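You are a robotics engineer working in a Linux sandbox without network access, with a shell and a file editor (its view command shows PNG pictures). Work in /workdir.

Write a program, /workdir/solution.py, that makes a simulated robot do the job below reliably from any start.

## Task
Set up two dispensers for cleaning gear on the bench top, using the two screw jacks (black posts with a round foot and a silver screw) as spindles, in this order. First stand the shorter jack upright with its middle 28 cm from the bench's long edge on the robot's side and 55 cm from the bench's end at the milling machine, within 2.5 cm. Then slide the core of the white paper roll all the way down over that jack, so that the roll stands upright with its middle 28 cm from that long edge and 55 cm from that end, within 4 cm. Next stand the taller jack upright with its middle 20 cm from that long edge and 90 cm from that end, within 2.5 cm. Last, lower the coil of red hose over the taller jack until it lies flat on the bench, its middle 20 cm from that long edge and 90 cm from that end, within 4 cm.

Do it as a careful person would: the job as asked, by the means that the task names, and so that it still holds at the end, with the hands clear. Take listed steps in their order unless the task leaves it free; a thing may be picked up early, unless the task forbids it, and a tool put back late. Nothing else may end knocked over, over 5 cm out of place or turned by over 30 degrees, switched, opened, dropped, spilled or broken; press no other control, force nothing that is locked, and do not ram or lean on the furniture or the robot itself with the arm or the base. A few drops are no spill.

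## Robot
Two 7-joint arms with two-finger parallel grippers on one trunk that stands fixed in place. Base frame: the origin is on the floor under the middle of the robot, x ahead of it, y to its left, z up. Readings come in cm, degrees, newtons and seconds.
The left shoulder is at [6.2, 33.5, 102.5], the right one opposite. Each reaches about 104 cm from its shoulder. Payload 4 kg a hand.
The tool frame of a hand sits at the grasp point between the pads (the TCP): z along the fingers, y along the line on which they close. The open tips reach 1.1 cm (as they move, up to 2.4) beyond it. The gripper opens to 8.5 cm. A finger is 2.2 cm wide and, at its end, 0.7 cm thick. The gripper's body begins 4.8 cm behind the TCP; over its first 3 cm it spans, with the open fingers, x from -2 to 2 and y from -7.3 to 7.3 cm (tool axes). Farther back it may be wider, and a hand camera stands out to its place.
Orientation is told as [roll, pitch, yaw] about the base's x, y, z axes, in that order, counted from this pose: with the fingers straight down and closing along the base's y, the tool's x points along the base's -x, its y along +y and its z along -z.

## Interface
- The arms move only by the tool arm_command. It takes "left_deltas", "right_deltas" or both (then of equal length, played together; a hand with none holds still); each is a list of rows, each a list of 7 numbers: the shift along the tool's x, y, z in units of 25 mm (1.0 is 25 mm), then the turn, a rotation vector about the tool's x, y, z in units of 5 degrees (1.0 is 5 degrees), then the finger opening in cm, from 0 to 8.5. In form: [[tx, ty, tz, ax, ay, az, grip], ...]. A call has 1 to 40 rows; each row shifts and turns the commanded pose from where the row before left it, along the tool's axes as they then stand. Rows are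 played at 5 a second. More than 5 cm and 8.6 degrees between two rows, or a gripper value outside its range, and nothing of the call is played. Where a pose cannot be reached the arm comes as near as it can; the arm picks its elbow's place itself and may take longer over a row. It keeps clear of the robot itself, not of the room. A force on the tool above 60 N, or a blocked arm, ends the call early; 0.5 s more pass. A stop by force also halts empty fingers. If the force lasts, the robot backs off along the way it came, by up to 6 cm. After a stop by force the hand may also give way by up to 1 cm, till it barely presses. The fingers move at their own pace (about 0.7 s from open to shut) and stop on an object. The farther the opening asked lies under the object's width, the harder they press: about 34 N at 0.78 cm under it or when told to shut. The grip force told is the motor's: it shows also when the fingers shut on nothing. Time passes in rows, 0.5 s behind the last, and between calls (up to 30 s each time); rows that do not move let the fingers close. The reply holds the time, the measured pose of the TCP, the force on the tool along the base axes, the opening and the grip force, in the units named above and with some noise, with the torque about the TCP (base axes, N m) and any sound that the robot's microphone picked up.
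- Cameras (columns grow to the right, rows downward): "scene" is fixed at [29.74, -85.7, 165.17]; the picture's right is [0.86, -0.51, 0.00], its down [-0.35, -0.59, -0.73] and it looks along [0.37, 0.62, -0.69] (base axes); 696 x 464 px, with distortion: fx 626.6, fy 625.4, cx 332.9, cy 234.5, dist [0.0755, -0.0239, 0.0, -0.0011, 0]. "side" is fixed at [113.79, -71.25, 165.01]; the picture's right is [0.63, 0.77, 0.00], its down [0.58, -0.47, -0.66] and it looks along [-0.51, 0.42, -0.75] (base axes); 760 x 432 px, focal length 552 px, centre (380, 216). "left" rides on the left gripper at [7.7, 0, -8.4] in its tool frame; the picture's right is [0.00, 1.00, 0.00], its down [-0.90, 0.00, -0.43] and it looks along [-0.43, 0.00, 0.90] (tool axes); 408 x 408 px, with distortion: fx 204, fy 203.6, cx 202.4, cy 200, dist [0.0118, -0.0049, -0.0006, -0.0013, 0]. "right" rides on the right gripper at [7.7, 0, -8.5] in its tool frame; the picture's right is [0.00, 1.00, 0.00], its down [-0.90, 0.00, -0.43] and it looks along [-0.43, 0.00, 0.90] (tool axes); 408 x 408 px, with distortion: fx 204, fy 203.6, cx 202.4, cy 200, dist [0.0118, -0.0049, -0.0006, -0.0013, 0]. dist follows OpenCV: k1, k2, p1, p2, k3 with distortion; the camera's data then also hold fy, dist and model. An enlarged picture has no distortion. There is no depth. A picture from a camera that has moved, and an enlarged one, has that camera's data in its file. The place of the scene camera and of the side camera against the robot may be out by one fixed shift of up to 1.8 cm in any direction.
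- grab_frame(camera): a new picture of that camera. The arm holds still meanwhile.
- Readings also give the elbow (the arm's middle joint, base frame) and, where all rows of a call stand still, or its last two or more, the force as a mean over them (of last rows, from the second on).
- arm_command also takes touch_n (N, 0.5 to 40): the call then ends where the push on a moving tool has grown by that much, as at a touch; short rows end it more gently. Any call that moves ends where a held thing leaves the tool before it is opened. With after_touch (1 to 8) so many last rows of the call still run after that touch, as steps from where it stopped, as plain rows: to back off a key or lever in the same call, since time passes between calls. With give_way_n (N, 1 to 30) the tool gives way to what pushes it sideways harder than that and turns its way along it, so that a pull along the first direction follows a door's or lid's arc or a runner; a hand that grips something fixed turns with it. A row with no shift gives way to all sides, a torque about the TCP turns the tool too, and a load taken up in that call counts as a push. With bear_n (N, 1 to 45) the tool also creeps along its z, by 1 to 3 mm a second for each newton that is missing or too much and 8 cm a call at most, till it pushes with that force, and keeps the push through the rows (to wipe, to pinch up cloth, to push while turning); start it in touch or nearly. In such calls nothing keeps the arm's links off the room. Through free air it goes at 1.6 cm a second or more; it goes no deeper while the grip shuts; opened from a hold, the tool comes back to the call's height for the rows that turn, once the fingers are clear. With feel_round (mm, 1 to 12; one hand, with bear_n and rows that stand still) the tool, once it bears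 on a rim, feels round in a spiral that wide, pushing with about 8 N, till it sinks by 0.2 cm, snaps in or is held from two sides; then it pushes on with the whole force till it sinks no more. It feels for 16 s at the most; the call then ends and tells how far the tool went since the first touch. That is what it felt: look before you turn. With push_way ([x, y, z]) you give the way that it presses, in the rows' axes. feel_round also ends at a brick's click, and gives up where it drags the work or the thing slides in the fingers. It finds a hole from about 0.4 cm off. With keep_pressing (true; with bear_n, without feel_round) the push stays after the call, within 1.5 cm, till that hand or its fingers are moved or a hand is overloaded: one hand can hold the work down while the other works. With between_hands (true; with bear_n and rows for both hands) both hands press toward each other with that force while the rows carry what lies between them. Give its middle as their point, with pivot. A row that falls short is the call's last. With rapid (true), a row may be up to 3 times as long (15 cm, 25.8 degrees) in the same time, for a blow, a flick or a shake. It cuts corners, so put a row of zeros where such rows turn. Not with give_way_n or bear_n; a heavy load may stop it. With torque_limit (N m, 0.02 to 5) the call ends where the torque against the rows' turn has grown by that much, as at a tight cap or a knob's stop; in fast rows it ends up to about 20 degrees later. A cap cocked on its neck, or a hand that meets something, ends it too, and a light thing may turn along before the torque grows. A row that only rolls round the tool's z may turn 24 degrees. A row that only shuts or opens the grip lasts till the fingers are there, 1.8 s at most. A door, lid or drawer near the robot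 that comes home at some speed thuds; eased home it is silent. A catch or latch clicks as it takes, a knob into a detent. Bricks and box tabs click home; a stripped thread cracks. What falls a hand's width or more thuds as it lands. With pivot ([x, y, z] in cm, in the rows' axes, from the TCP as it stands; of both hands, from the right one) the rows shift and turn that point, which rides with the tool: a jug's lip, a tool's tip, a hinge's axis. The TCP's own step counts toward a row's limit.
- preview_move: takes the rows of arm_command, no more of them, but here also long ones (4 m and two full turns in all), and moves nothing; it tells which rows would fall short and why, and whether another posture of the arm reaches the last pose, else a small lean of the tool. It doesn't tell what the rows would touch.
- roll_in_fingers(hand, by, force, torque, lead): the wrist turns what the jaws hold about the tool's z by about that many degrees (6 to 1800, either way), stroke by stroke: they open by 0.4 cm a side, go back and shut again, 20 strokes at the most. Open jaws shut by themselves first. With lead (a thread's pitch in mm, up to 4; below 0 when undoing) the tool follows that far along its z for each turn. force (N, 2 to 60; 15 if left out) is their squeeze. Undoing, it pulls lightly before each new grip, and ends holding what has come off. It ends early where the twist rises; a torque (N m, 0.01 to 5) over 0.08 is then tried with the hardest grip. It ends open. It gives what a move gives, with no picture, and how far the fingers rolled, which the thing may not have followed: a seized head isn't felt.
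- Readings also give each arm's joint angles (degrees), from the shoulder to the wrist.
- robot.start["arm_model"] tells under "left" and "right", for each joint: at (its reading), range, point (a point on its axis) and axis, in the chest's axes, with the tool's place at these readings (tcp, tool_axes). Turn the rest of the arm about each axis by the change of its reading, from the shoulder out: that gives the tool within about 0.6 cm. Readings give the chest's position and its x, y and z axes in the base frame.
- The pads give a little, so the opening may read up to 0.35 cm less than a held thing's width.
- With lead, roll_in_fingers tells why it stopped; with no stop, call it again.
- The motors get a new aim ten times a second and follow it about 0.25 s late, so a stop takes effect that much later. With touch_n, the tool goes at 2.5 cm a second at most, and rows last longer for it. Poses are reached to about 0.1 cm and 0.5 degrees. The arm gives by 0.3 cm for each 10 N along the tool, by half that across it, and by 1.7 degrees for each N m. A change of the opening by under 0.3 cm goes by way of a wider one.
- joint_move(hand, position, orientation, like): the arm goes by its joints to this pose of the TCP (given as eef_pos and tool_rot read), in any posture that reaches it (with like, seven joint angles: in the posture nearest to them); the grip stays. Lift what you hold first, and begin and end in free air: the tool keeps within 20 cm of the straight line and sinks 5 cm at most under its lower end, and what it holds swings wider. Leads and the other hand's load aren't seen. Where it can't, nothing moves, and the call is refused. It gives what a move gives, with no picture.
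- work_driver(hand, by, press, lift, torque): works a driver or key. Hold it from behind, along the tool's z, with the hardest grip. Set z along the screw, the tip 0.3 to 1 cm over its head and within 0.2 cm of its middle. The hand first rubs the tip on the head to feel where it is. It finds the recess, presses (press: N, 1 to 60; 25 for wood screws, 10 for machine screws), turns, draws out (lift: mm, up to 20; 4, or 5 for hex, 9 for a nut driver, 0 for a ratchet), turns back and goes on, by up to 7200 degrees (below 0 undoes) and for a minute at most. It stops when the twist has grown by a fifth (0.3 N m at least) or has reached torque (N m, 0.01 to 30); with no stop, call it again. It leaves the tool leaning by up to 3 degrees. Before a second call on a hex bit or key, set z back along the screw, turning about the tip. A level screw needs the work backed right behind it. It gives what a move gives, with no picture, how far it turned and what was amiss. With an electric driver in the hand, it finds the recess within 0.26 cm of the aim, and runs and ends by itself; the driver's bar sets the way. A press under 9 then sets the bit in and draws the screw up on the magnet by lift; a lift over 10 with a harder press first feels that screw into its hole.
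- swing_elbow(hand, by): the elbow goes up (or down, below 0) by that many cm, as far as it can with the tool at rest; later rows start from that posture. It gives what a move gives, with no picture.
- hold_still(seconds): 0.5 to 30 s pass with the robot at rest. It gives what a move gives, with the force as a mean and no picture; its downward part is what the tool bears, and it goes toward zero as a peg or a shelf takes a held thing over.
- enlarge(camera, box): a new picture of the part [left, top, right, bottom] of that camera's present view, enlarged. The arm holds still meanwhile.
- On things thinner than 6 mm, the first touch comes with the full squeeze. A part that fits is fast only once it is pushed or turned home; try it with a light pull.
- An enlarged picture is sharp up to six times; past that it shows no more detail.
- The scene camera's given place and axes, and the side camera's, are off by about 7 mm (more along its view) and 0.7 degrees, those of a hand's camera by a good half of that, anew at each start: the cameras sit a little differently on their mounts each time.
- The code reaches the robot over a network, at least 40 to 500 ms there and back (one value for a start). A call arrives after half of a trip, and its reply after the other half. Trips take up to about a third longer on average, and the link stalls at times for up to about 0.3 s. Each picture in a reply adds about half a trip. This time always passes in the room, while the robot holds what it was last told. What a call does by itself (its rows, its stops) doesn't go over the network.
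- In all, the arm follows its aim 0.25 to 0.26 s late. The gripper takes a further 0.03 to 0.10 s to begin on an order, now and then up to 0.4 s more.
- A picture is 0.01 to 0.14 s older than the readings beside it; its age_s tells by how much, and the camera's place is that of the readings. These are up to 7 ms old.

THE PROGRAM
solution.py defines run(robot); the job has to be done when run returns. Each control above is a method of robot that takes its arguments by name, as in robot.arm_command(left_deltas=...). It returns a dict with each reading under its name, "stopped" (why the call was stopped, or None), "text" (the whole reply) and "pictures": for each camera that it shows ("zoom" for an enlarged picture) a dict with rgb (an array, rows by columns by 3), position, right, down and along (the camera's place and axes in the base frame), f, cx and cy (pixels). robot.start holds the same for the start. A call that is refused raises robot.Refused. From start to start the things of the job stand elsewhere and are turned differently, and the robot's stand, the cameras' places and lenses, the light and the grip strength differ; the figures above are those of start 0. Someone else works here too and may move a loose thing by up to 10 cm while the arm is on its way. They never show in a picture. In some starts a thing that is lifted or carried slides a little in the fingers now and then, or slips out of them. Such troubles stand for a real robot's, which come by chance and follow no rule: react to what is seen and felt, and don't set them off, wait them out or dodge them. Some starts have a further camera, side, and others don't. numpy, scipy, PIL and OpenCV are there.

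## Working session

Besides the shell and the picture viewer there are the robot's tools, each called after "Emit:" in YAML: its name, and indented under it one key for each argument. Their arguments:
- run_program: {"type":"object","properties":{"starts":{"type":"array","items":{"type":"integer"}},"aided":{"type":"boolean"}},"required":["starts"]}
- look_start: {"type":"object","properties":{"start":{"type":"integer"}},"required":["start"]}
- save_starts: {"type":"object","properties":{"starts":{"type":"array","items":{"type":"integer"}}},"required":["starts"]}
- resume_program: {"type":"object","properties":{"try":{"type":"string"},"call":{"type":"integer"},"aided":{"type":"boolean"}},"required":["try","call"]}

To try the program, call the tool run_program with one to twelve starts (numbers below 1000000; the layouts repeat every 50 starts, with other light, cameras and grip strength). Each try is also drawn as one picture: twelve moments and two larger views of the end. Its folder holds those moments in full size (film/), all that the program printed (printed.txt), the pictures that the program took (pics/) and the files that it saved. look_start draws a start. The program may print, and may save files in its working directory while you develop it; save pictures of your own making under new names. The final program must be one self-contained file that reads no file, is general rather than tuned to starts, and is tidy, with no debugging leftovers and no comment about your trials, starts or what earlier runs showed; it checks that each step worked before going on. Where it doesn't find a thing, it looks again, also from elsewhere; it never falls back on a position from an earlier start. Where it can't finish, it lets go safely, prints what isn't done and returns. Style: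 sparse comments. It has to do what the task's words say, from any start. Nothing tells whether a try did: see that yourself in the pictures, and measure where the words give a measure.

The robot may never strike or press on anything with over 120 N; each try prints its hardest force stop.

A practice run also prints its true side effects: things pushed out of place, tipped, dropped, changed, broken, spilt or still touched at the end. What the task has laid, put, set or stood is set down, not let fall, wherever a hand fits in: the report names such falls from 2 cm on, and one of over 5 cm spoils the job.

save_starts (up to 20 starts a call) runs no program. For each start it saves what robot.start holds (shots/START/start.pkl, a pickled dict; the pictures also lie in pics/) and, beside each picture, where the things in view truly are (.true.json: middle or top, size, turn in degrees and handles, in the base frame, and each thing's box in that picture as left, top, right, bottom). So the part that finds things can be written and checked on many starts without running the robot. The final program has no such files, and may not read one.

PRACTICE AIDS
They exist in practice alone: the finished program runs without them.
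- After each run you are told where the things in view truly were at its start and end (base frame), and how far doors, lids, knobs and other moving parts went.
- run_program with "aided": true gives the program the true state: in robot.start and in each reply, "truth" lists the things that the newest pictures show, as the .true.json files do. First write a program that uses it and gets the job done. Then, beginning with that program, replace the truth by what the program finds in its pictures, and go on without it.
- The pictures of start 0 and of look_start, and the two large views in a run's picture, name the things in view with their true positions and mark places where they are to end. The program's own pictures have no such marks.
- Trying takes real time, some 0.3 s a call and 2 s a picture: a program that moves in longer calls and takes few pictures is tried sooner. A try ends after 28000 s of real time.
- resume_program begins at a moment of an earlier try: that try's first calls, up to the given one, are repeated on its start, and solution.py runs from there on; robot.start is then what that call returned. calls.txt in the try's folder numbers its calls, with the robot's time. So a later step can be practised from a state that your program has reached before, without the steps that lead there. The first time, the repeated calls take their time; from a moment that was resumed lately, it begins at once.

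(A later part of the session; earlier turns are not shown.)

```bash
cd /workdir; mkdir -p dev; cat > dev/summ.py <<'E'
import pickle, json, numpy as np, glob, os,sys
for s in sorted(int(x) for x in os.listdir('shots')):
    d=pickle.load(open(f'shots/{s}/start.pkl','rb'))
    th={}
    for f in glob.glob(f'shots/{s}/pics/*.true.json'):
        for t in json.load(open(f))['things']:
            key=t['name']+(str(t['size'][2]) if t['name']=='screw jack' else '')
            th[key]=t
    o=f'{s:2d} {"S" if "side" in d["pictures"] else " "} '
    b=th.get('steel bench top')
    o+=f"bench {b['top']} {b['size']} {b['yaw']} | " if b else 'nobench | '
    for k in sorted(th):
        if k.startswith(('screw','paper','coiled')):
            t=th[k]; o+=f"{k[:5]} {t['centre']} {t['size'][1:]} y{t['yaw']:.0f} t{t['tilt']}| "
    print(o)
    print('      ',d['left_eef_pos'],d['left_tool_rot'],d['right_eef_pos'],d['right_tool_rot'],d['chest position'],d['pictures']['scene']['position'],d['pictures']['scene']['f'], th.get('emergency stop button',{}).get('centre'), th.get('jack five head',{}).get('centre'))
E
python3 dev/summ.py
```

```text
 0 S bench [81.5, -5.0, 72.0] [49.0, 160.0] 180.0 | coile [71.0, 24.8, 75.4] [26.4, 6.8] y17 t0| paper [71.7, -16.9, 83.5] [11.2, 23.0] y-88 t0| screw [58.2, -24.1, 78.0] [5.6, 12.1] y-11 t0| screw [84.2, -44.5, 75.6] [5.6, 7.2] y160 t0| 
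       [53.99, 6.18, 106.49] [0.0, 0.0, -0.1] [33.68, -71.66, 97.02] [0.0, 0.0, 0.0] [-0.01, -0.0, 102.49] [ 29.74 -85.7  165.17] 626.6 [52.5, -72.7, 122.9] [58.2, -24.1, 93.0]
 1 S bench [76.5, 5.0, 72.0] [49.0, 160.0] -180.0 | coile [67.5, 32.2, 75.4] [26.4, 6.8] y87 t0| paper [88.0, -11.0, 83.5] [11.2, 23.0] y60 t0| screw [57.4, -10.2, 78.0] [5.6, 12.1] y165 t0| screw [73.8, -32.9, 75.6] [5.6, 7.2] y-85 t0| 
       [50.28, 20.59, 101.11] [0.0, 0.0, 0.0] [48.92, -23.71, 106.7] [0.1, -0.1, 0.0] [0.0, -0.0, 102.48] [109.14 -30.18 161.26] 604.9 None [57.4, -10.2, 93.0]
 2 S bench [76.5, 0.0, 72.0] [49.0, 160.0] 180.0 | coile [66.0, 29.7, 75.4] [26.4, 6.8] y104 t0| paper [86.6, -11.3, 83.5] [11.2, 23.0] y-16 t0| screw [57.3, -17.4, 78.0] [5.6, 12.1] y177 t0| screw [62.6, -44.5, 75.6] [5.6, 7.2] y-121 t0| 
       [53.32, 10.57, 102.08] [0.0, 0.0, 0.0] [45.07, -30.38, 104.54] [0.0, 0.0, -0.1] [-0.0, 0.01, 102.48] [105.3  -64.98 148.47] 626.6 None [57.3, -17.4, 93.0]
 3 S bench [76.5, 5.0, 72.0] [49.0, 160.0] 180.0 | coile [62.7, 35.0, 75.4] [26.4, 6.8] y-93 t0| paper [88.7, -19.5, 83.5] [11.2, 23.0] y0 t0| screw [57.0, -9.9, 78.0] [5.6, 12.1] y8 t0| screw [69.8, -34.9, 75.6] [5.6, 7.2] y-166 t0| 
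       [50.3, 20.62, 99.53] [0.0, 0.0, 0.0] [45.63, -29.52, 107.42] [0.0, 0.0, -0.1] [0.01, -0.01, 102.46] [ 98.74 -40.24 161.98] 575.8 None [57.0, -9.9, 93.0]
 4 S bench [81.5, 0.0, 72.0] [49.0, 160.0] 180.0 | coile [68.6, 27.5, 75.4] [26.4, 6.8] y-80 t0| paper [78.4, -16.4, 83.5] [11.2, 23.0] y-78 t0| screw [84.2, 1.5, 78.0] [5.6, 12.1] y-20 t0| screw [85.8, -34.3, 75.6] [5.6, 7.2] y-176 t0| 
       [50.72, 19.44, 103.64] [0.0, 0.0, 0.0] [29.78, -58.32, 106.45] [0.0, 0.0, 0.0] [-0.0, -0.01, 102.48] [113.12 -60.88 161.52] 499.6 [52.5, -67.7, 122.9] None
 5 S bench [76.5, 0.0, 72.0] [49.0, 160.0] 180.0 | coile [68.5, 30.9, 75.4] [26.4, 6.8] y5 t0| paper [81.5, -15.0, 83.5] [11.2, 23.0] y84 t0| screw [59.6, -8.7, 78.0] [5.6, 12.1] y162 t0| screw [61.2, -18.4, 75.6] [5.6, 7.2] y172 t0| 
       [52.76, 13.1, 97.31] [0.0, 0.0, 0.0] [47.6, -26.22, 103.93] [0.0, -0.1, -0.1] [-0.01, -0.0, 102.48] [124.56 -64.02 166.38] 626.6 None [59.6, -8.7, 93.0]
 6 S bench [76.5, 5.0, 72.0] [49.0, 160.0] 180.0 | coile [62.8, 33.5, 75.4] [26.4, 6.8] y-15 t0| paper [66.8, 5.9, 83.5] [11.2, 23.0] y51 t0| screw [54.0, -7.1, 78.0] [5.6, 12.1] y150 t0| screw [71.3, -20.4, 75.6] [5.6, 7.2] y123 t0| 
       [55.35, 29.5, 97.62] [0.0, 0.0, 0.0] [51.99, -15.77, 98.57] [0.0, 0.0, 0.0] [0.01, 0.0, 102.49] [100.5  -33.85 151.83] 553.1 None [54.0, -7.1, 93.0]
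 7 S bench [81.5, 0.0, 72.0] [49.0, 160.0] -180.0 | coile [67.6, 29.5, 75.4] [26.4, 6.8] y177 t0| paper [97.0, -24.7, 83.5] [11.2, 23.0] y177 t0| screw [60.6, 4.3, 78.0] [5.6, 12.1] y-61 t0| screw [65.5, -13.7, 75.6] [5.6, 7.2] y138 t0| 
       [42.45, 17.69, 107.6] [0.0, 0.0, 0.0] [47.86, -25.73, 100.51] [0.0, 0.0, 0.0] [-0.01, -0.01, 102.49] [104.91 -31.84 159.32] 406.3 None [60.6, 4.3, 93.0]
 8 S bench [76.5, 0.0, 72.0] [49.0, 160.0] 180.0 | coile [62.8, 25.7, 75.4] [26.4, 6.8] y-2 t0| paper [90.1, -8.2, 83.5] [11.2, 23.0] y144 t0| screw [60.4, -17.4, 78.0] [5.6, 12.1] y-3 t0| screw [68.3, -39.3, 75.6] [5.6, 7.2] y-73 t0| 
       [52.69, 13.32, 102.58] [0.0, 0.0, 0.0] [46.65, -27.88, 102.04] [0.0, -0.1, -0.1] [-0.01, 0.01, 102.49] [ 98.35 -52.79 155.87] 570.7 None [60.4, -17.4, 93.0]
 9 S bench [76.5, -5.0, 72.0] [49.0, 160.0] 180.0 | coile [69.2, 26.3, 75.4] [26.4, 6.8] y180 t0| paper [73.4, 4.4, 83.5] [11.2, 23.0] y64 t0| screw [57.9, 5.4, 78.0] [5.6, 12.1] y-33 t0| screw [60.5, -30.3, 75.6] [5.6, 7.2] y-157 t0| 
       [51.85, 16.33, 101.63] [0.0, -0.1, 0.0] [49.56, -22.31, 99.15] [0.0, -0.1, -0.1] [-0.01, 0.01, 102.49] [ 50.27 -59.81 153.14] 600.4 None [57.9, 5.4, 93.0]
10 S bench [81.5, 5.0, 72.0] [49.0, 160.0] -180.0 | coile [68.4, 35.0, 75.4] [26.4, 6.8] y-169 t0| paper [80.5, 12.4, 83.5] [11.2, 23.0] y-3 t0| screw [58.3, -9.6, 78.0] [5.6, 12.1] y-36 t0| screw [81.7, -31.2, 75.6] [5.6, 7.2] y81 t0| 
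       [51.98, 15.77, 97.72] [0.0, 0.0, 0.0] [39.42, -66.36, 100.65] [0.0, 0.0, 0.0] [0.0, 0.02, 102.48] [ 28.5   73.43 150.41] 536.2 None [58.3, -9.6, 93.0]
11 S bench [76.5, 5.0, 72.0] [49.0, 160.0] 180.0 | coile [63.7, 36.2, 75.4] [26.4, 6.8] y-3 t0| paper [79.4, -5.2, 83.5] [11.2, 23.0] y53 t0| screw [58.2, -12.4, 78.0] [5.6, 12.1] y-175 t0| screw [67.5, -43.2, 75.6] [5.6, 7.2] y-88 t0| 
       [51.3, 17.89, 100.03] [0.0, 0.0, 0.0] [47.39, -26.63, 107.37] [0.0, -0.1, -0.1] [0.01, 0.02, 102.47] [110.6  -69.95 188.57] 626.6 [47.5, -62.7, 122.9] [58.2, -12.4, 93.0]
12 S bench [76.5, 0.0, 72.0] [49.0, 160.0] 180.0 | coile [68.0, 32.0, 75.4] [26.4, 6.8] y180 t0| paper [57.7, -11.2, 83.5] [11.2, 23.0] y95 t0| screw [59.5, 13.6, 78.0] [5.6, 12.1] y-31 t0| screw [70.5, -23.0, 75.6] [5.6, 7.2] y1 t0| 
       [51.19, 18.27, 100.58] [0.0, 0.0, 0.0] [50.39, -20.39, 103.76] [0.0, 0.0, -0.1] [0.01, 0.01, 102.49] [ 56.86 -47.36 155.86] 611.4 None [59.5, 13.6, 93.0]
13 S bench [76.5, 5.0, 72.0] [49.0, 160.0] -180.0 | coile [65.1, 29.7, 75.4] [26.4, 6.8] y91 t0| paper [68.7, -0.1, 83.5] [11.2, 23.0] y-116 t0| screw [53.5, -4.0, 78.0] [5.6, 12.1] y-174 t0| screw [62.7, -30.8, 75.6] [5.6, 7.2] y115 t0| 
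       [50.11, 21.02, 101.67] [0.0, 0.0, 0.0] [42.87, -16.63, 106.27] [0.0, 0.0, 0.0] [0.01, -0.01, 102.46] [ 88.23  55.23 157.3 ] 415.4 None [53.5, -4.0, 93.0]
14 S bench [76.5, 0.0, 72.0] [49.0, 160.0] -180.0 | coile [63.3, 28.8, 75.4] [26.4, 6.8] y-13 t0| paper [86.1, -9.3, 83.5] [11.2, 23.0] y94 t0| screw [58.5, -18.3, 78.0] [5.6, 12.1] y-119 t0| screw [61.6, -32.4, 75.6] [5.6, 7.2] y-16 t0| 
       [53.32, 10.6, 101.51] [0.0, 0.0, 0.0] [52.74, -27.76, 98.37] [0.0, 0.0, 0.0] [-0.01, -0.0, 102.48] [ 86.93  60.51 154.89] 408.1 None [58.5, -18.3, 93.0]
15 S bench [76.5, 5.0, 72.0] [49.0, 160.0] 180.0 | coile [60.4, 35.6, 75.4] [26.4, 6.8] y179 t0| paper [74.0, 2.4, 83.5] [11.2, 23.0] y-29 t0| screw [58.3, 5.9, 78.0] [5.6, 12.1] y-176 t0| screw [61.2, -26.3, 75.6] [5.6, 7.2] y54 t0| 
       [51.44, 17.57, 99.76] [0.0, 0.0, 0.0] [51.61, -17.03, 103.66] [0.0, 0.0, 0.0] [-0.02, -0.01, 102.48] [110.96  56.1  143.26] 475.3 None [58.3, 5.9, 93.0]
16 S bench [76.5, -5.0, 72.0] [49.0, 160.0] -180.0 | coile [66.5, 26.1, 75.4] [26.4, 6.8] y-76 t0| paper [59.9, -18.9, 83.5] [11.2, 23.0] y26 t0| screw [55.4, -3.6, 78.0] [5.6, 12.1] y169 t0| screw [62.9, -43.8, 75.6] [5.6, 7.2] y-153 t0| 
       [53.81, 7.48, 102.48] [0.0, 0.0, 0.0] [47.63, -26.14, 100.96] [0.0, 0.0, 0.0] [0.0, -0.0, 102.49] [ 92.2   86.6  179.54] 575.6 None [55.4, -3.6, 93.0]
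17 S bench [76.5, -5.0, 72.0] [49.0, 160.0] 180.0 | coile [61.8, 23.5, 75.4] [26.4, 6.8] y-93 t0| paper [87.7, -17.2, 83.5] [11.2, 23.0] y-134 t0| screw [55.6, -17.4, 78.0] [5.6, 12.1] y-86 t0| screw [69.7, -32.1, 75.6] [5.6, 7.2] y18 t0| 
       [52.8, 12.79, 97.42] [0.0, 0.0, 0.0] [52.77, -40.76, 103.89] [0.0, -0.1, 0.0] [0.01, -0.01, 102.47] [ 96.04 -48.76 160.32] 582.5 None [55.6, -17.4, 93.0]
18 S bench [76.5, 0.0, 72.0] [49.0, 160.0] -180.0 | coile [64.7, 27.6, 75.4] [26.4, 6.8] y164 t0| paper [68.4, -9.5, 83.5] [11.2, 23.0] y40 t0| screw [54.0, 5.6, 78.0] [5.6, 12.1] y-179 t0| screw [64.6, -26.9, 75.6] [5.6, 7.2] y-90 t0| 
       [50.06, 21.17, 101.23] [0.0, 0.0, 0.0] [55.56, -29.09, 98.35] [0.0, 0.0, 0.0] [-0.01, 0.0, 102.49] [ 85.97 -46.96 154.62] 510.5 None [54.0, 5.6, 93.0]
19 S bench [76.5, 0.0, 72.0] [49.0, 160.0] 180.0 | coile [68.0, 32.0, 75.4] [26.4, 6.8] y180 t0| paper [74.7, 8.3, 83.5] [11.2, 23.0] y75 t0| screw [60.6, -13.9, 78.0] [5.6, 12.1] y-77 t0| screw [62.7, -44.6, 75.6] [5.6, 7.2] y-45 t0| 
       [44.26, 12.37, 106.12] [-0.1, 0.0, -0.1] [45.89, -29.15, 102.99] [0.0, -0.1, -0.1] [-0.01, -0.02, 102.48] [ 15.51  64.41 145.11] 560.6 None [60.6, -13.9, 93.0]
20 S bench [76.5, 0.0, 72.0] [49.0, 160.0] 180.0 | coile [66.4, 29.6, 75.4] [26.4, 6.8] y-1 t0| paper [97.3, -16.5, 83.5] [11.2, 23.0] y109 t0| screw [56.4, 9.9, 78.0] [5.6, 12.1] y42 t0| screw [65.9, -21.8, 75.6] [5.6, 7.2] y-128 t0| 
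       [52.77, 13.02, 102.72] [0.0, 0.0, 0.0] [50.21, -20.73, 101.18] [0.0, 0.0, 0.0] [-0.01, -0.01, 102.48] [ 92.81 -59.69 140.28] 573.8 None [56.4, 9.9, 93.0]
21 S bench [76.5, 0.0, 72.0] [49.0, 160.0] -180.0 | coile [61.5, 32.5, 75.4] [26.4, 6.8] y-4 t0| paper [58.1, -13.9, 83.5] [11.2, 23.0] y-71 t0| screw [62.1, 13.8, 78.0] [5.6, 12.1] y176 t0| screw [69.2, -26.6, 75.6] [5.6, 7.2] y143 t0| 
       [50.86, 19.15, 99.9] [0.0, 0.0, 0.0] [47.94, -25.61, 99.8] [0.0, 0.0, 0.0] [-0.0, 0.01, 102.47] [110.78 -49.67 185.54] 626.6 None [62.1, 13.8, 93.0]
22 S bench [81.5, 0.0, 72.0] [49.0, 160.0] -180.0 | coile [67.1, 30.3, 75.4] [26.4, 6.8] y168 t0| paper [82.4, -15.1, 83.5] [11.2, 23.0] y147 t0| screw [58.9, 8.0, 78.0] [5.6, 12.1] y140 t0| screw [64.6, -26.2, 75.6] [5.6, 7.2] y23 t0| 
       [51.01, 18.74, 103.75] [0.0, 0.0, 0.0] [55.23, -30.23, 99.03] [0.0, 0.0, 0.0] [-0.01, 0.02, 102.49] [ 90.28 -57.9  142.15] 497.8 None [58.9, 8.0, 93.0]
23 S bench [76.5, -5.0, 72.0] [49.0, 160.0] 180.0 | coile [61.5, 22.4, 75.4] [26.4, 6.8] y-91 t0| paper [75.2, -17.5, 83.5] [11.2, 23.0] y-153 t0| screw [57.4, -12.5, 78.0] [5.6, 12.1] y-88 t0| screw [72.4, -40.8, 75.6] [5.6, 7.2] y131 t0| 
       [45.03, 9.29, 103.71] [0.0, 0.0, 0.0] [56.32, -36.19, 99.7] [0.0, 0.0, 0.0] [-0.0, 0.0, 102.48] [113.66 -25.27 159.12] 626.6 None [57.4, -12.5, 93.0]
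24 S bench [81.5, 0.0, 72.0] [49.0, 160.0] 180.0 | coile [73.0, 32.0, 75.4] [26.4, 6.8] y180 t0| paper [71.1, -2.8, 83.5] [11.2, 23.0] y56 t0| screw [59.0, -21.7, 78.0] [5.6, 12.1] y58 t0| screw [78.2, -41.1, 75.6] [5.6, 7.2] y-25 t0| 
       [44.59, 11.29, 107.23] [0.0, 0.0, 0.0] [35.8, -69.54, 96.76] [0.0, 0.0, 0.0] [0.0, -0.01, 102.48] [141.16  11.45 206.01] 626.6 [52.5, -67.7, 122.9] None
25 S bench [76.5, 0.0, 72.0] [49.0, 160.0] 180.0 | coile [61.5, 34.9, 75.4] [26.4, 6.8] y-94 t0| paper [59.4, -15.1, 83.5] [11.2, 23.0] y51 t0| screw [53.2, -1.2, 78.0] [5.6, 12.1] y-62 t0| screw [71.0, -41.9, 75.6] [5.6, 7.2] y100 t0| 
       [44.84, 10.2, 104.54] [0.0, 0.0, 0.0] [54.29, -31.39, 99.58] [0.0, -0.1, -0.1] [0.01, -0.0, 102.48] [ 72.84  57.1  166.17] 376.2 None [53.2, -1.2, 93.0]
26 S bench [76.5, 0.0, 72.0] [49.0, 160.0] 180.0 | coile [66.8, 28.1, 75.4] [26.4, 6.8] y170 t0| paper [84.3, -12.3, 83.5] [11.2, 23.0] y-119 t0| screw [58.5, 4.0, 78.0] [5.6, 12.1] y134 t0| screw [71.4, -30.5, 75.6] [5.6, 7.2] y-56 t0| 
       [49.08, 23.29, 103.83] [0.0, 0.0, 0.0] [50.07, -21.23, 103.06] [0.0, -0.1, -0.1] [0.0, -0.02, 102.49] [ 53.14  80.45 135.12] 527.7 None [58.5, 4.0, 93.0]
27 S bench [76.5, 0.0, 72.0] [49.0, 160.0] 180.0 | coile [65.4, 30.8, 75.4] [26.4, 6.8] y-3 t0| paper [82.1, -9.4, 83.5] [11.2, 23.0] y-7 t0| screw [55.3, -18.0, 78.0] [5.6, 12.1] y-47 t0| screw [58.8, -31.9, 75.6] [5.6, 7.2] y-6 t0| 
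       [53.21, 11.04, 97.59] [0.0, 0.0, 0.0] [44.73, -30.87, 105.41] [0.0, 0.0, -0.1] [-0.01, 0.01, 102.46] [107.62 -31.5  157.28] 603.2 None [55.3, -18.0, 93.0]
28 S bench [76.5, 0.0, 72.0] [49.0, 160.0] 180.0 | coile [64.1, 27.6, 75.4] [26.4, 6.8] y-9 t0| paper [68.8, -14.7, 83.5] [11.2, 23.0] y-164 t0| screw [55.9, 7.6, 78.0] [5.6, 12.1] y105 t0| screw [65.7, -29.5, 75.6] [5.6, 7.2] y-173 t0| 
       [51.35, 17.75, 97.58] [0.0, 0.0, 0.0] [45.81, -29.25, 106.32] [0.0, 0.0, -0.1] [0.01, 0.0, 102.49] [124.06   1.62 150.14] 578.9 None [55.9, 7.6, 93.0]
29 S bench [76.5, -5.0, 72.0] [49.0, 160.0] 180.0 | coile [66.6, 23.9, 75.4] [26.4, 6.8] y20 t0| paper [75.3, -7.3, 83.5] [11.2, 23.0] y66 t0| screw [53.0, -0.8, 78.0] [5.6, 12.1] y-91 t0| screw [56.9, -41.1, 75.6] [5.6, 7.2] y120 t0| 
       [51.69, 16.76, 101.8] [0.0, 0.0, 0.0] [46.79, -27.66, 104.36] [0.0, 0.0, -0.1] [0.0, 0.0, 102.48] [122.69  45.5  140.88] 473.7 None [53.0, -0.8, 93.0]
30 S bench [81.5, -5.0, 72.0] [49.0, 160.0] 180.0 | coile [68.4, 22.2, 75.4] [26.4, 6.8] y-173 t0| paper [75.8, -4.4, 83.5] [11.2, 23.0] y-178 t0| screw [58.2, -6.8, 78.0] [5.6, 12.1] y80 t0| screw [67.1, -36.3, 75.6] [5.6, 7.2] y-71 t0| 
       [51.98, 15.8, 99.35] [0.0, 0.0, 0.0] [43.71, -32.29, 105.14] [0.0, 0.0, -0.1] [-0.0, 0.01, 102.48] [119.63  47.49 137.57] 455.2 [52.5, -72.7, 122.9] [58.2, -6.8, 93.0]
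31 S bench [81.5, -5.0, 72.0] [49.0, 160.0] 180.0 | coile [70.1, 26.1, 75.4] [26.4, 6.8] y-103 t0| paper [75.2, -9.5, 83.5] [11.2, 23.0] y8 t0| screw [60.8, -9.9, 78.0] [5.6, 12.1] y-18 t0| screw [73.6, -27.5, 75.6] [5.6, 7.2] y-64 t0| 
       [52.21, 14.98, 96.69] [0.0, 0.0, 0.0] [46.36, -28.35, 102.46] [0.0, -0.1, -0.1] [-0.0, -0.0, 102.49] [114.48 -49.53 139.5 ] 567.8 None [60.8, -9.9, 93.0]
32 S bench [81.5, 0.0, 72.0] [49.0, 160.0] 180.0 | coile [68.7, 33.5, 75.4] [26.4, 6.8] y89 t0| paper [100.1, -18.6, 83.5] [11.2, 23.0] y-25 t0| screw [66.1, -15.5, 78.0] [5.6, 12.1] y154 t0| screw [75.4, -40.8, 75.6] [5.6, 7.2] y13 t0| 
       [44.7, 10.67, 103.54] [0.0, 0.0, 0.0] [36.25, -69.73, 96.66] [0.0, 0.0, 0.0] [-0.01, 0.03, 102.47] [119.81 -67.25 174.92] 626.6 None [66.1, -15.5, 93.0]
33 S bench [81.5, -5.0, 72.0] [49.0, 160.0] 180.0 | coile [66.2, 26.4, 75.4] [26.4, 6.8] y-98 t0| paper [93.1, -20.7, 83.5] [11.2, 23.0] y-10 t0| screw [60.8, 4.4, 78.0] [5.6, 12.1] y-151 t0| screw [70.8, -30.0, 75.6] [5.6, 7.2] y-24 t0| 
       [45.17, 8.57, 104.0] [0.0, 0.0, 0.0] [50.71, -33.17, 97.51] [0.0, 0.0, 0.0] [0.01, -0.0, 102.47] [ 83.89  68.02 147.24] 422.2 None [60.8, 4.4, 93.0]
34 S bench [76.5, -5.0, 72.0] [49.0, 160.0] -180.0 | coile [61.9, 30.8, 75.4] [26.4, 6.8] y-90 t0| paper [60.1, -28.4, 83.5] [11.2, 23.0] y-71 t0| screw [53.3, -13.9, 78.0] [5.6, 12.1] y-94 t0| screw [73.7, -48.1, 75.6] [5.6, 7.2] y169 t0| 
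       [53.12, 11.5, 100.2] [0.0, 0.0, 0.0] [47.63, -32.57, 105.52] [0.0, -0.1, 0.0] [0.01, -0.0, 102.5] [121.69  17.1  160.97] 571.1 None [53.3, -13.9, 93.0]
35 S bench [76.5, 5.0, 72.0] [49.0, 160.0] -180.0 | coile [61.8, 35.7, 75.4] [26.4, 6.8] y87 t0| paper [58.2, 10.4, 83.5] [11.2, 23.0] y154 t0| screw [57.1, -7.3, 78.0] [5.6, 12.1] y-68 t0| screw [81.2, -33.6, 75.6] [5.6, 7.2] y17 t0| 
       [51.11, 18.37, 104.86] [0.0, -0.1, 0.0] [30.34, -57.73, 97.39] [0.0, 0.0, 0.0] [0.01, 0.01, 102.48] [106.79  46.03 166.97] 383.8 [47.5, -62.7, 122.9] [57.1, -7.3, 93.0]
36 S nobench | coile [64.9, 36.7, 75.4] [26.4, 6.8] y-1 t0| paper [79.6, 9.9, 83.5] [11.2, 23.0] y-102 t0| screw [61.3, -11.5, 78.0] [5.6, 12.1] y67 t0| screw [73.1, -30.1, 75.6] [5.6, 7.2] y53 t0| 
       [51.28, 18.0, 103.96] [0.0, 0.0, 0.0] [49.57, -22.21, 100.73] [0.0, 0.0, 0.0] [-0.01, 0.01, 102.48] [ 73.75  62.99 160.12] 396.5 None [61.3, -11.5, 93.0]
37 S bench [76.5, 0.0, 72.0] [49.0, 160.0] 180.0 | coile [61.8, 35.4, 75.4] [26.4, 6.8] y-92 t0| paper [98.0, -14.3, 83.5] [11.2, 23.0] y-13 t0| screw [63.3, -7.2, 78.0] [5.6, 12.1] y-112 t0| screw [65.8, -25.2, 75.6] [5.6, 7.2] y83 t0| 
       [51.49, 17.35, 102.97] [0.0, 0.0, 0.0] [52.36, -34.5, 97.99] [0.0, -0.1, 0.0] [0.0, -0.01, 102.5] [114.58 -46.26 150.  ] 626.6 None [63.3, -7.2, 93.0]
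38 S bench [76.5, 5.0, 72.0] [49.0, 160.0] 180.0 | coile [68.0, 37.0, 75.4] [26.4, 6.8] y180 t0| paper [68.8, 7.4, 83.5] [11.2, 23.0] y155 t0| screw [54.8, -1.7, 78.0] [5.6, 12.1] y-60 t0| screw [60.6, -10.4, 75.6] [5.6, 7.2] y-158 t0| 
       [49.32, 22.82, 99.91] [0.0, 0.0, 0.0] [52.17, -15.12, 101.38] [0.2, 0.0, 0.0] [0.02, -0.01, 102.48] [132.79   2.84 137.77] 541.5 None [54.8, -1.7, 93.0]
39 S bench [76.5, 0.0, 72.0] [49.0, 160.0] 180.0 | coile [68.0, 32.0, 75.4] [26.4, 6.8] y180 t0| paper [95.7, -21.7, 83.5] [11.2, 23.0] y1 t0| screw [59.4, 10.9, 78.0] [5.6, 12.1] y-40 t0| screw [68.9, -22.5, 75.6] [5.6, 7.2] y160 t0| 
       [52.3, 14.73, 99.86] [0.0, 0.0, 0.0] [45.95, -29.02, 103.62] [0.0, 0.0, -0.1] [0.01, -0.0, 102.48] [ 84.39 -53.01 156.46] 603.1 None [59.4, 10.9, 93.0]
```

```bash
cd /workdir; cat > dev/mont.py <<'E'
import pickle, sys, numpy as np, cv2
def load(s): return pickle.load(open(f'/workdir/shots/{s}/start.pkl','rb'))
def mont(ims, cols, w, h):
    rows=(len(ims)+cols-1)//cols
    M=np.zeros((rows*h,cols*w,3),np.uint8)
    for i,(lab,im) in enumerate(ims):
        k=min(w/im.shape[1],h/im.shape[0])
        r=cv2.resize(im,None,fx=k,fy=k,interpolation=cv2.INTER_AREA if k<1 else cv2.INTER_CUBIC)[:h,:w].copy()
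        cv2.putText(r,str(lab),(4,16),0,0.55,(255,255,0),2)
        M[i//cols*h:i//cols*h+r.shape[0], i%cols*w:i%cols*w+r.shape[1]]=r
    return M
def save(p,im): cv2.imwrite(p,np.ascontiguousarray(im[...,::-1]))
if __name__=='__main__':
    cam=sys.argv[1]; ss=[int(x) for x in sys.argv[2:]]
    save('/workdir/dev/m.png',mont([(s,load(s)['pictures'][cam]['rgb']) for s in ss],3,620,420))
E
python3 dev/mont.py scene 1 2 3 4 5 7 10 13 16
```

```text
(no output)
```

View /workdir/dev/m.png

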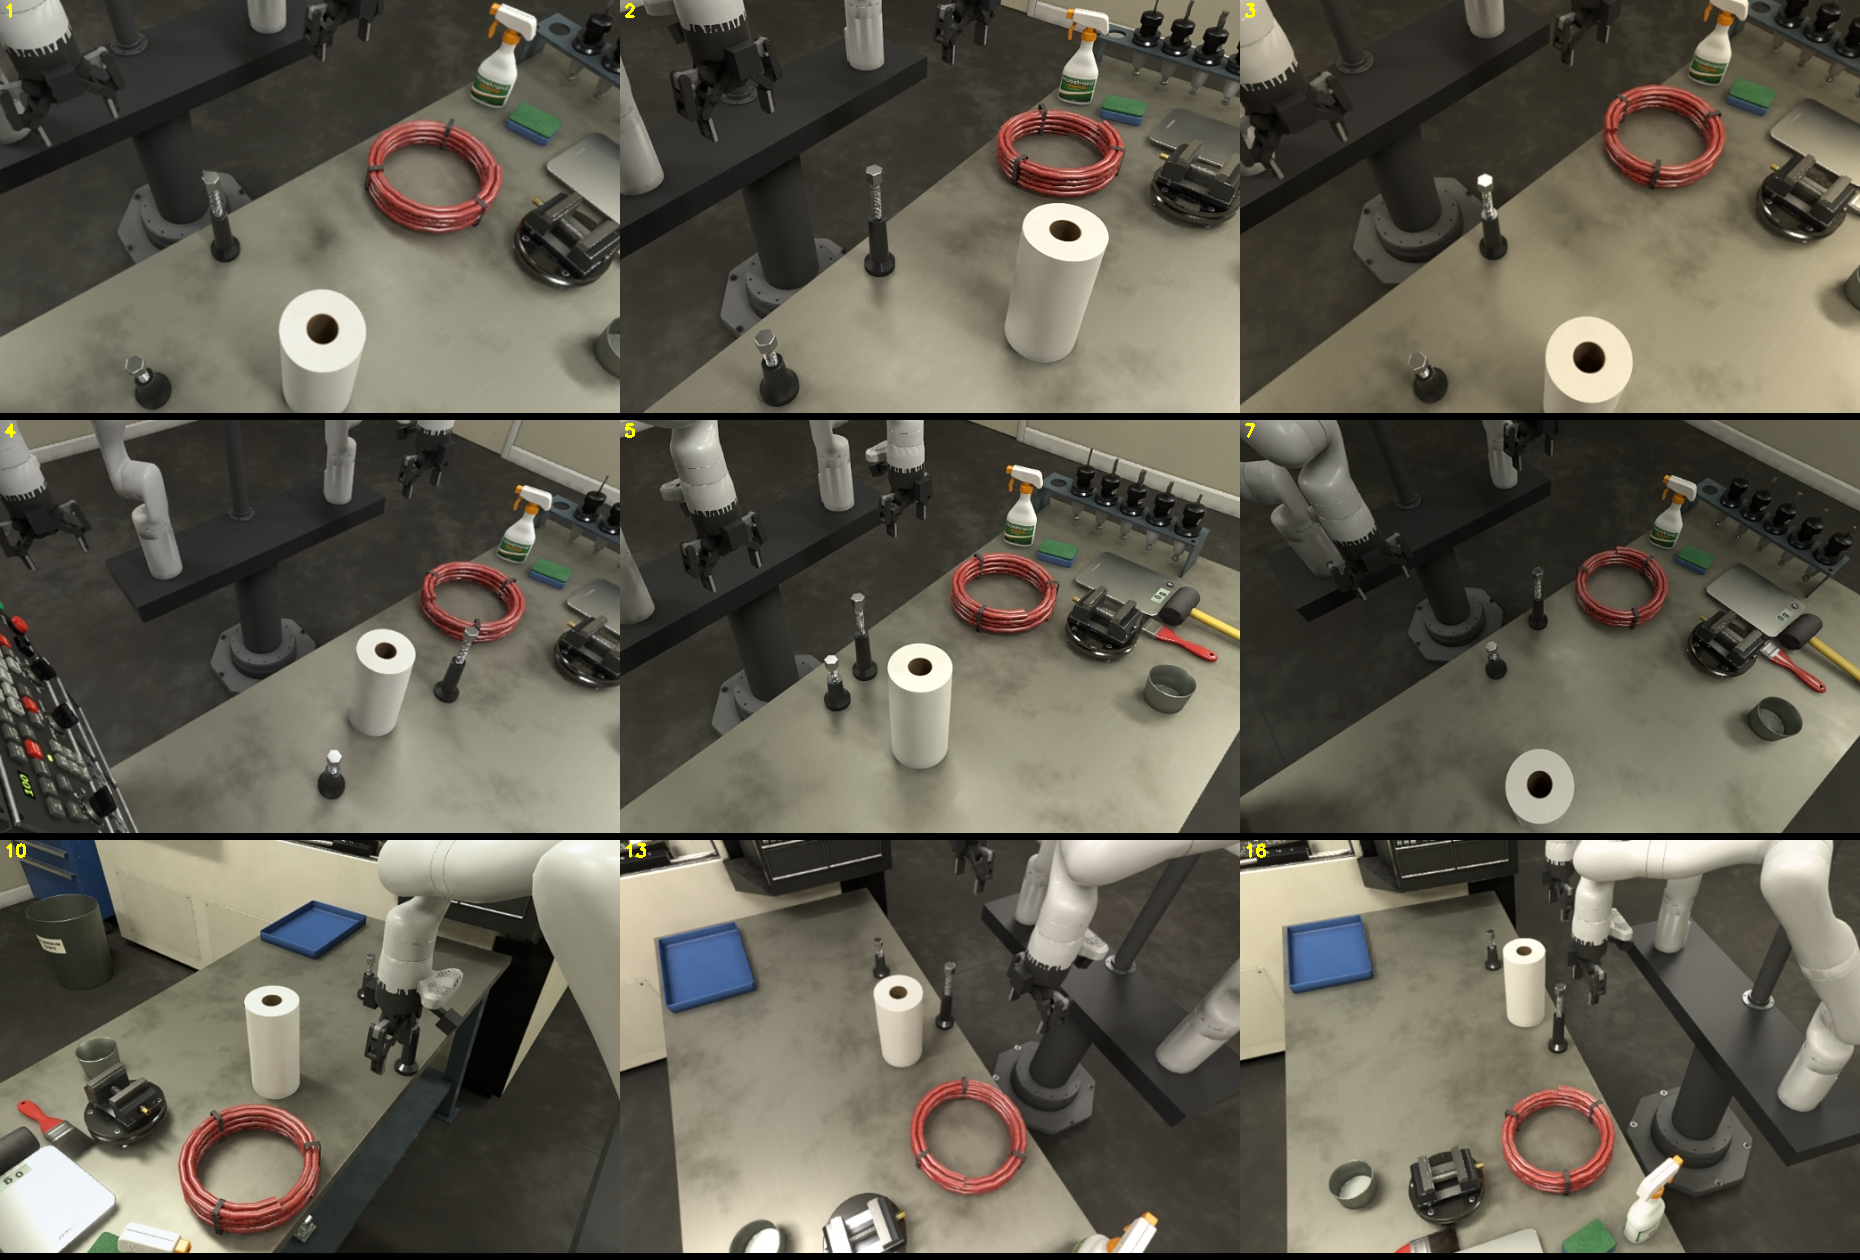

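Emit:
save_starts:
  starts: [40,41,42,43,44,45,46,47,48,49]

```text
shots/40: start.pkl, pics/000_scene.true.json, pics/000_right.true.json, pics/000_left.true.json, pics/000_side.true.json
shots/41: start.pkl, pics/000_scene.true.json, pics/000_right.true.json, pics/000_left.true.json, pics/000_side.true.json
shots/42: start.pkl, pics/000_scene.true.json, pics/000_right.true.json, pics/000_left.true.json, pics/000_side.true.json
shots/43: start.pkl, pics/000_scene.true.json, pics/000_right.true.json, pics/000_left.true.json, pics/000_side.true.json
shots/44: start.pkl, pics/000_scene.true.json, pics/000_right.true.json, pics/000_left.true.json, pics/000_side.true.json
shots/45: start.pkl, pics/000_scene.true.json, pics/000_right.true.json, pics/000_left.true.json, pics/000_side.true.json
shots/46: start.pkl, pics/000_scene.true.json, pics/000_right.true.json, pics/000_left.true.json, pics/000_side.true.json
shots/47: start.pkl, pics/000_scene.true.json, pics/000_right.true.json, pics/000_left.true.json, pics/000_side.true.json
shots/48: start.pkl, pics/000_scene.true.json, pics/000_right.true.json, pics/000_left.true.json, pics/000_side.true.json
shots/49: start.pkl, pics/000_scene.true.json, pics/000_right.true.json, pics/000_left.true.json, pics/000_side.true.json
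```

```bash
cd /workdir; python3 dev/summ.py | tail -20; python3 - <<'E'
import sys; sys.path.insert(0,'dev')
from mont import *
ims=[]
for s in [1,2,7,24]:
    d=load(s)
    for c in ['side','left','right']:
        ims.append((f'{s} {c}',d['pictures'][c]['rgb']))
save('dev/m.png',mont(ims,3,560,408))
E
```

```text
40 S bench [76.5, 0.0, 72.0] [49.0, 160.0] 180.0 | coile [70.4, 28.3, 75.4] [26.4, 6.8] y-180 t0| paper [59.7, 8.1, 83.5] [11.2, 23.0] y-180 t0| screw [55.4, -6.3, 78.0] [5.6, 12.1] y40 t0| screw [66.4, -42.4, 75.6] [5.6, 7.2] y-162 t0| 
       [53.18, 11.17, 100.29] [0.0, 0.0, 0.0] [49.1, -23.3, 102.99] [0.0, 0.0, 0.0] [-0.02, -0.01, 102.48] [121.11 -50.96 144.77] 601.2 None [55.4, -6.3, 93.0]
41 S bench [76.5, 0.0, 72.0] [49.0, 160.0] 180.0 | coile [67.2, 30.9, 75.4] [26.4, 6.8] y-12 t0| paper [85.6, -12.8, 83.5] [11.2, 23.0] y23 t0| screw [56.6, -17.1, 78.0] [5.6, 12.1] y-135 t0| screw [64.6, -25.5, 75.6] [5.6, 7.2] y-99 t0| 
       [43.81, 13.97, 106.73] [0.0, 0.0, 0.0] [47.7, -26.04, 101.64] [0.0, -0.1, -0.1] [0.01, -0.0, 102.46] [ 66.56  83.24 134.13] 462.3 None [56.6, -17.1, 93.0]
42 S bench [76.5, 0.0, 72.0] [49.0, 160.0] 180.0 | coile [68.8, 28.1, 75.4] [26.4, 6.8] y175 t0| paper [70.1, -11.0, 83.5] [11.2, 23.0] y-102 t0| screw [56.6, 8.3, 78.0] [5.6, 12.1] y-55 t0| screw [66.4, -24.7, 75.6] [5.6, 7.2] y-128 t0| 
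       [52.92, 12.29, 96.96] [0.0, 0.0, 0.0] [49.26, -31.41, 98.43] [0.0, 0.0, -0.1] [0.0, -0.0, 102.47] [ 96.51 -44.43 154.15] 568.3 None [56.6, 8.3, 93.0]
43 S bench [76.5, 0.0, 72.0] [49.0, 160.0] 180.0 | coile [69.7, 33.5, 75.4] [26.4, 6.8] y-91 t0| paper [82.5, -14.2, 83.5] [11.2, 23.0] y-125 t0| screw [53.9, -7.7, 78.0] [5.6, 12.1] y157 t0| screw [74.3, -45.1, 75.6] [5.6, 7.2] y124 t0| 
       [51.44, 17.52, 98.05] [0.0, 0.0, 0.0] [36.31, -69.64, 98.81] [0.0, 0.0, 0.0] [-0.02, 0.01, 102.48] [ 61.24  81.18 145.45] 465.9 None [53.9, -7.7, 93.0]
44 S bench [81.5, 0.0, 72.0] [49.0, 160.0] 180.0 | coile [72.5, 28.0, 75.4] [26.4, 6.8] y-165 t0| paper [87.6, -14.0, 83.5] [11.2, 23.0] y25 t0| screw [58.6, -24.7, 78.0] [5.6, 12.1] y-18 t0| screw [82.7, -49.6, 75.6] [5.6, 7.2] y1 t0| 
       [44.56, 11.3, 104.51] [0.0, 0.0, 0.0] [34.4, -70.65, 102.24] [0.0, 0.0, 0.0] [-0.01, -0.01, 102.47] [133.83   0.64 173.95] 573.7 [52.5, -67.7, 122.9] None
45 S bench [76.5, 5.0, 72.0] [49.0, 160.0] -180.0 | coile [64.4, 33.3, 75.4] [26.4, 6.8] y13 t0| paper [68.0, 4.8, 83.5] [11.2, 23.0] y96 t0| screw [56.0, -0.8, 78.0] [5.6, 12.1] y-105 t0| screw [74.0, -39.3, 75.6] [5.6, 7.2] y42 t0| 
       [52.45, 14.26, 98.13] [0.0, 0.0, 0.0] [38.91, -66.99, 99.26] [0.0, 0.0, 0.0] [-0.01, 0.02, 102.48] [ 69.66  78.7  149.67] 431.1 [47.5, -62.7, 122.9] [56.0, -0.8, 93.0]
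46 S bench [76.5, 5.0, 72.0] [49.0, 160.0] 180.0 | coile [68.9, 32.8, 75.4] [26.4, 6.8] y178 t0| paper [70.2, 6.0, 83.5] [11.2, 23.0] y-8 t0| screw [53.1, 7.3, 78.0] [5.6, 12.1] y174 t0| screw [60.9, -13.4, 75.6] [5.6, 7.2] y156 t0| 
       [56.34, 31.92, 96.82] [0.0, 0.0, -0.1] [48.23, -25.07, 107.63] [0.0, -0.1, -0.1] [0.01, 0.02, 102.49] [ 10.32  59.61 144.71] 626.6 None [53.1, 7.3, 93.0]
47 S bench [76.5, 0.0, 72.0] [49.0, 160.0] 180.0 | coile [67.2, 28.2, 75.4] [26.4, 6.8] y-75 t0| paper [60.2, -4.1, 83.5] [11.2, 23.0] y32 t0| screw [55.4, -20.7, 78.0] [5.6, 12.1] y92 t0| screw [60.7, -40.1, 75.6] [5.6, 7.2] y144 t0| 
       [51.0, 18.72, 97.53] [0.0, 0.0, -0.1] [48.1, -25.35, 102.24] [0.0, -0.1, -0.1] [-0.02, 0.01, 102.49] [102.3  -67.46 141.94] 626.6 None [55.4, -20.7, 93.0]
48 S bench [76.5, 5.0, 72.0] [49.0, 160.0] 180.0 | coile [65.5, 32.0, 75.4] [26.4, 6.8] y-178 t0| paper [91.8, -1.1, 83.5] [11.2, 23.0] y-79 t0| screw [56.4, 7.2, 78.0] [5.6, 12.1] y137 t0| screw [63.2, -19.2, 75.6] [5.6, 7.2] y-135 t0| 
       [54.24, 26.12, 98.97] [0.0, 0.0, 0.0] [50.07, -21.22, 99.23] [0.0, -0.1, -0.1] [-0.0, -0.01, 102.5] [105.46 -34.27 154.57] 602.3 None [56.4, 7.2, 93.0]
49 S bench [76.5, 0.0, 72.0] [49.0, 160.0] 180.0 | coile [60.8, 27.7, 75.4] [26.4, 6.8] y-6 t0| paper [57.9, -16.5, 83.5] [11.2, 23.0] y67 t0| screw [57.0, -2.0, 78.0] [5.6, 12.1] y180 t0| screw [59.7, -46.3, 75.6] [5.6, 7.2] y-165 t0| 
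       [43.42, 15.17, 106.5] [0.0, 0.0, 0.0] [49.94, -36.84, 106.33] [0.0, -0.1, 0.0] [0.0, 0.01, 102.48] [ 79.98  58.47 158.01] 389.1 None [57.0, -2.0, 93.0]
```

View /workdir/dev/m.png

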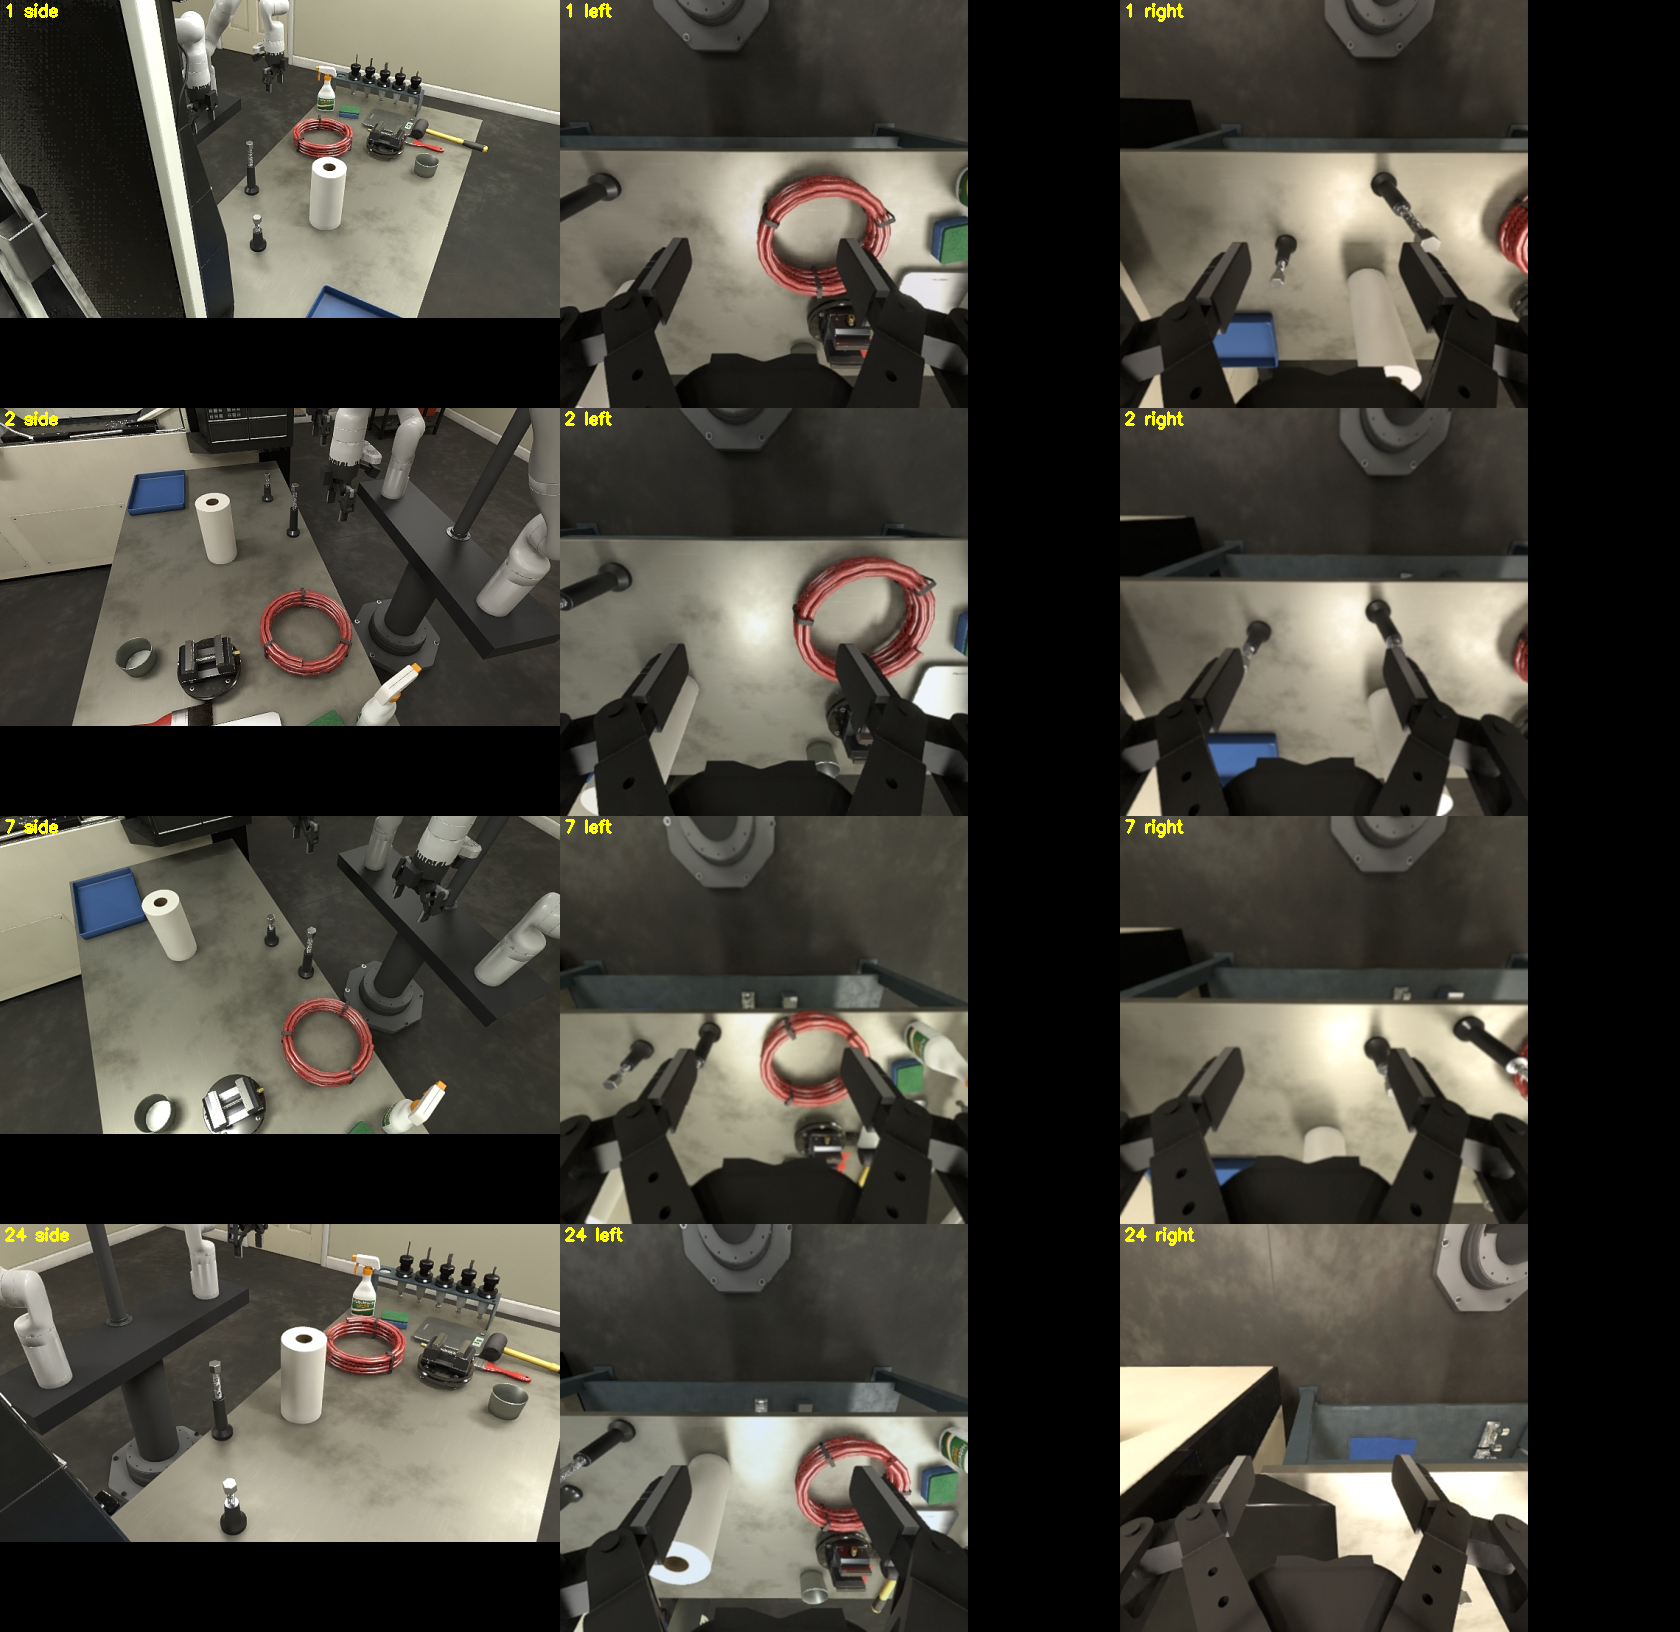

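```bash
cd /workdir; cat > solution.py <<'E'
import numpy as np, time, pickle
from scipy.spatial.transform import Rotation as Rot
R0=np.diag([-1.,1,-1])
def pose(r,h):
    return np.array(r[h+'_eef_pos'],float), Rot.from_euler('xyz',r[h+'_tool_rot'],degrees=True).as_matrix()@R0
def rows_to(p,R,p1,R1,g,v=4.5,w=8):
    rv=Rot.from_matrix(R.T@R1).as_rotvec()
    n=max(1,int(np.ceil(max(np.linalg.norm(p1-p)/v,np.degrees(np.linalg.norm(rv))/w))))
    rows=[];Rc=R
    for i in range(n):
        rows.append([*(Rc.T@(p1-p)/n/2.5),*(np.degrees(rv)/n/5),g]); Rc=Rc@Rot.from_rotvec(rv/n).as_matrix()
    return [[float(x) for x in r] for r in rows]
def ori(az,tilt,flip=False):
    R=Rot.from_euler('z',az,degrees=True).as_matrix()@Rot.from_euler('y',-tilt,degrees=True).as_matrix()@R0
    return R@np.diag([-1.,-1,1]) if flip else R
def run(robot):
    r=robot.start
    print([k for k in r], [m for m in dir(robot) if not m.startswith('_')])
    def go(h,p1,R1,g=8.5):
        nonlocal r
        rows=rows_to(*pose(r,h),np.array(p1,float),R1,g)
        pv=robot.preview_move(**{h+'_deltas':rows}); print('PV',{k:v for k,v in pv.items() if k!='pictures'})
        t=time.time(); r=robot.arm_command(**{h+'_deltas':rows})
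        print(time.time()-t,list(r['pictures']),r['text'])
    go('right',[50,-33,100],ori(0,0))
    go('right',[64,-33,86],ori(0,50))
    for c in ['right','scene']:
        t=time.time(); q=robot.grab_frame(camera=c); print(time.time()-t,list(q),list(q['pictures']),q['text'])
    q=robot.enlarge(camera='right',box=[140,100,270,230]); print(list(q),{k:v for k,v in q['pictures']['zoom'].items() if k!='rgb'},q['pictures']['zoom']['rgb'].shape,q['text'])
    q=robot.enlarge(camera='scene',box=[200,180,316,300]); print({k:v for k,v in q['pictures']['zoom'].items() if k!='rgb'},q['pictures']['zoom']['rgb'].shape)
    q=robot.enlarge(camera='scene',box=[300,310,430,440])
    q=robot.enlarge(camera='side',box=[310,180,390,350])
    q=robot.enlarge(camera='scene',box=[400,120,580,280])
    q=robot.hold_still(seconds=1); print(q['text'])
E
```

```text
(no output)
```

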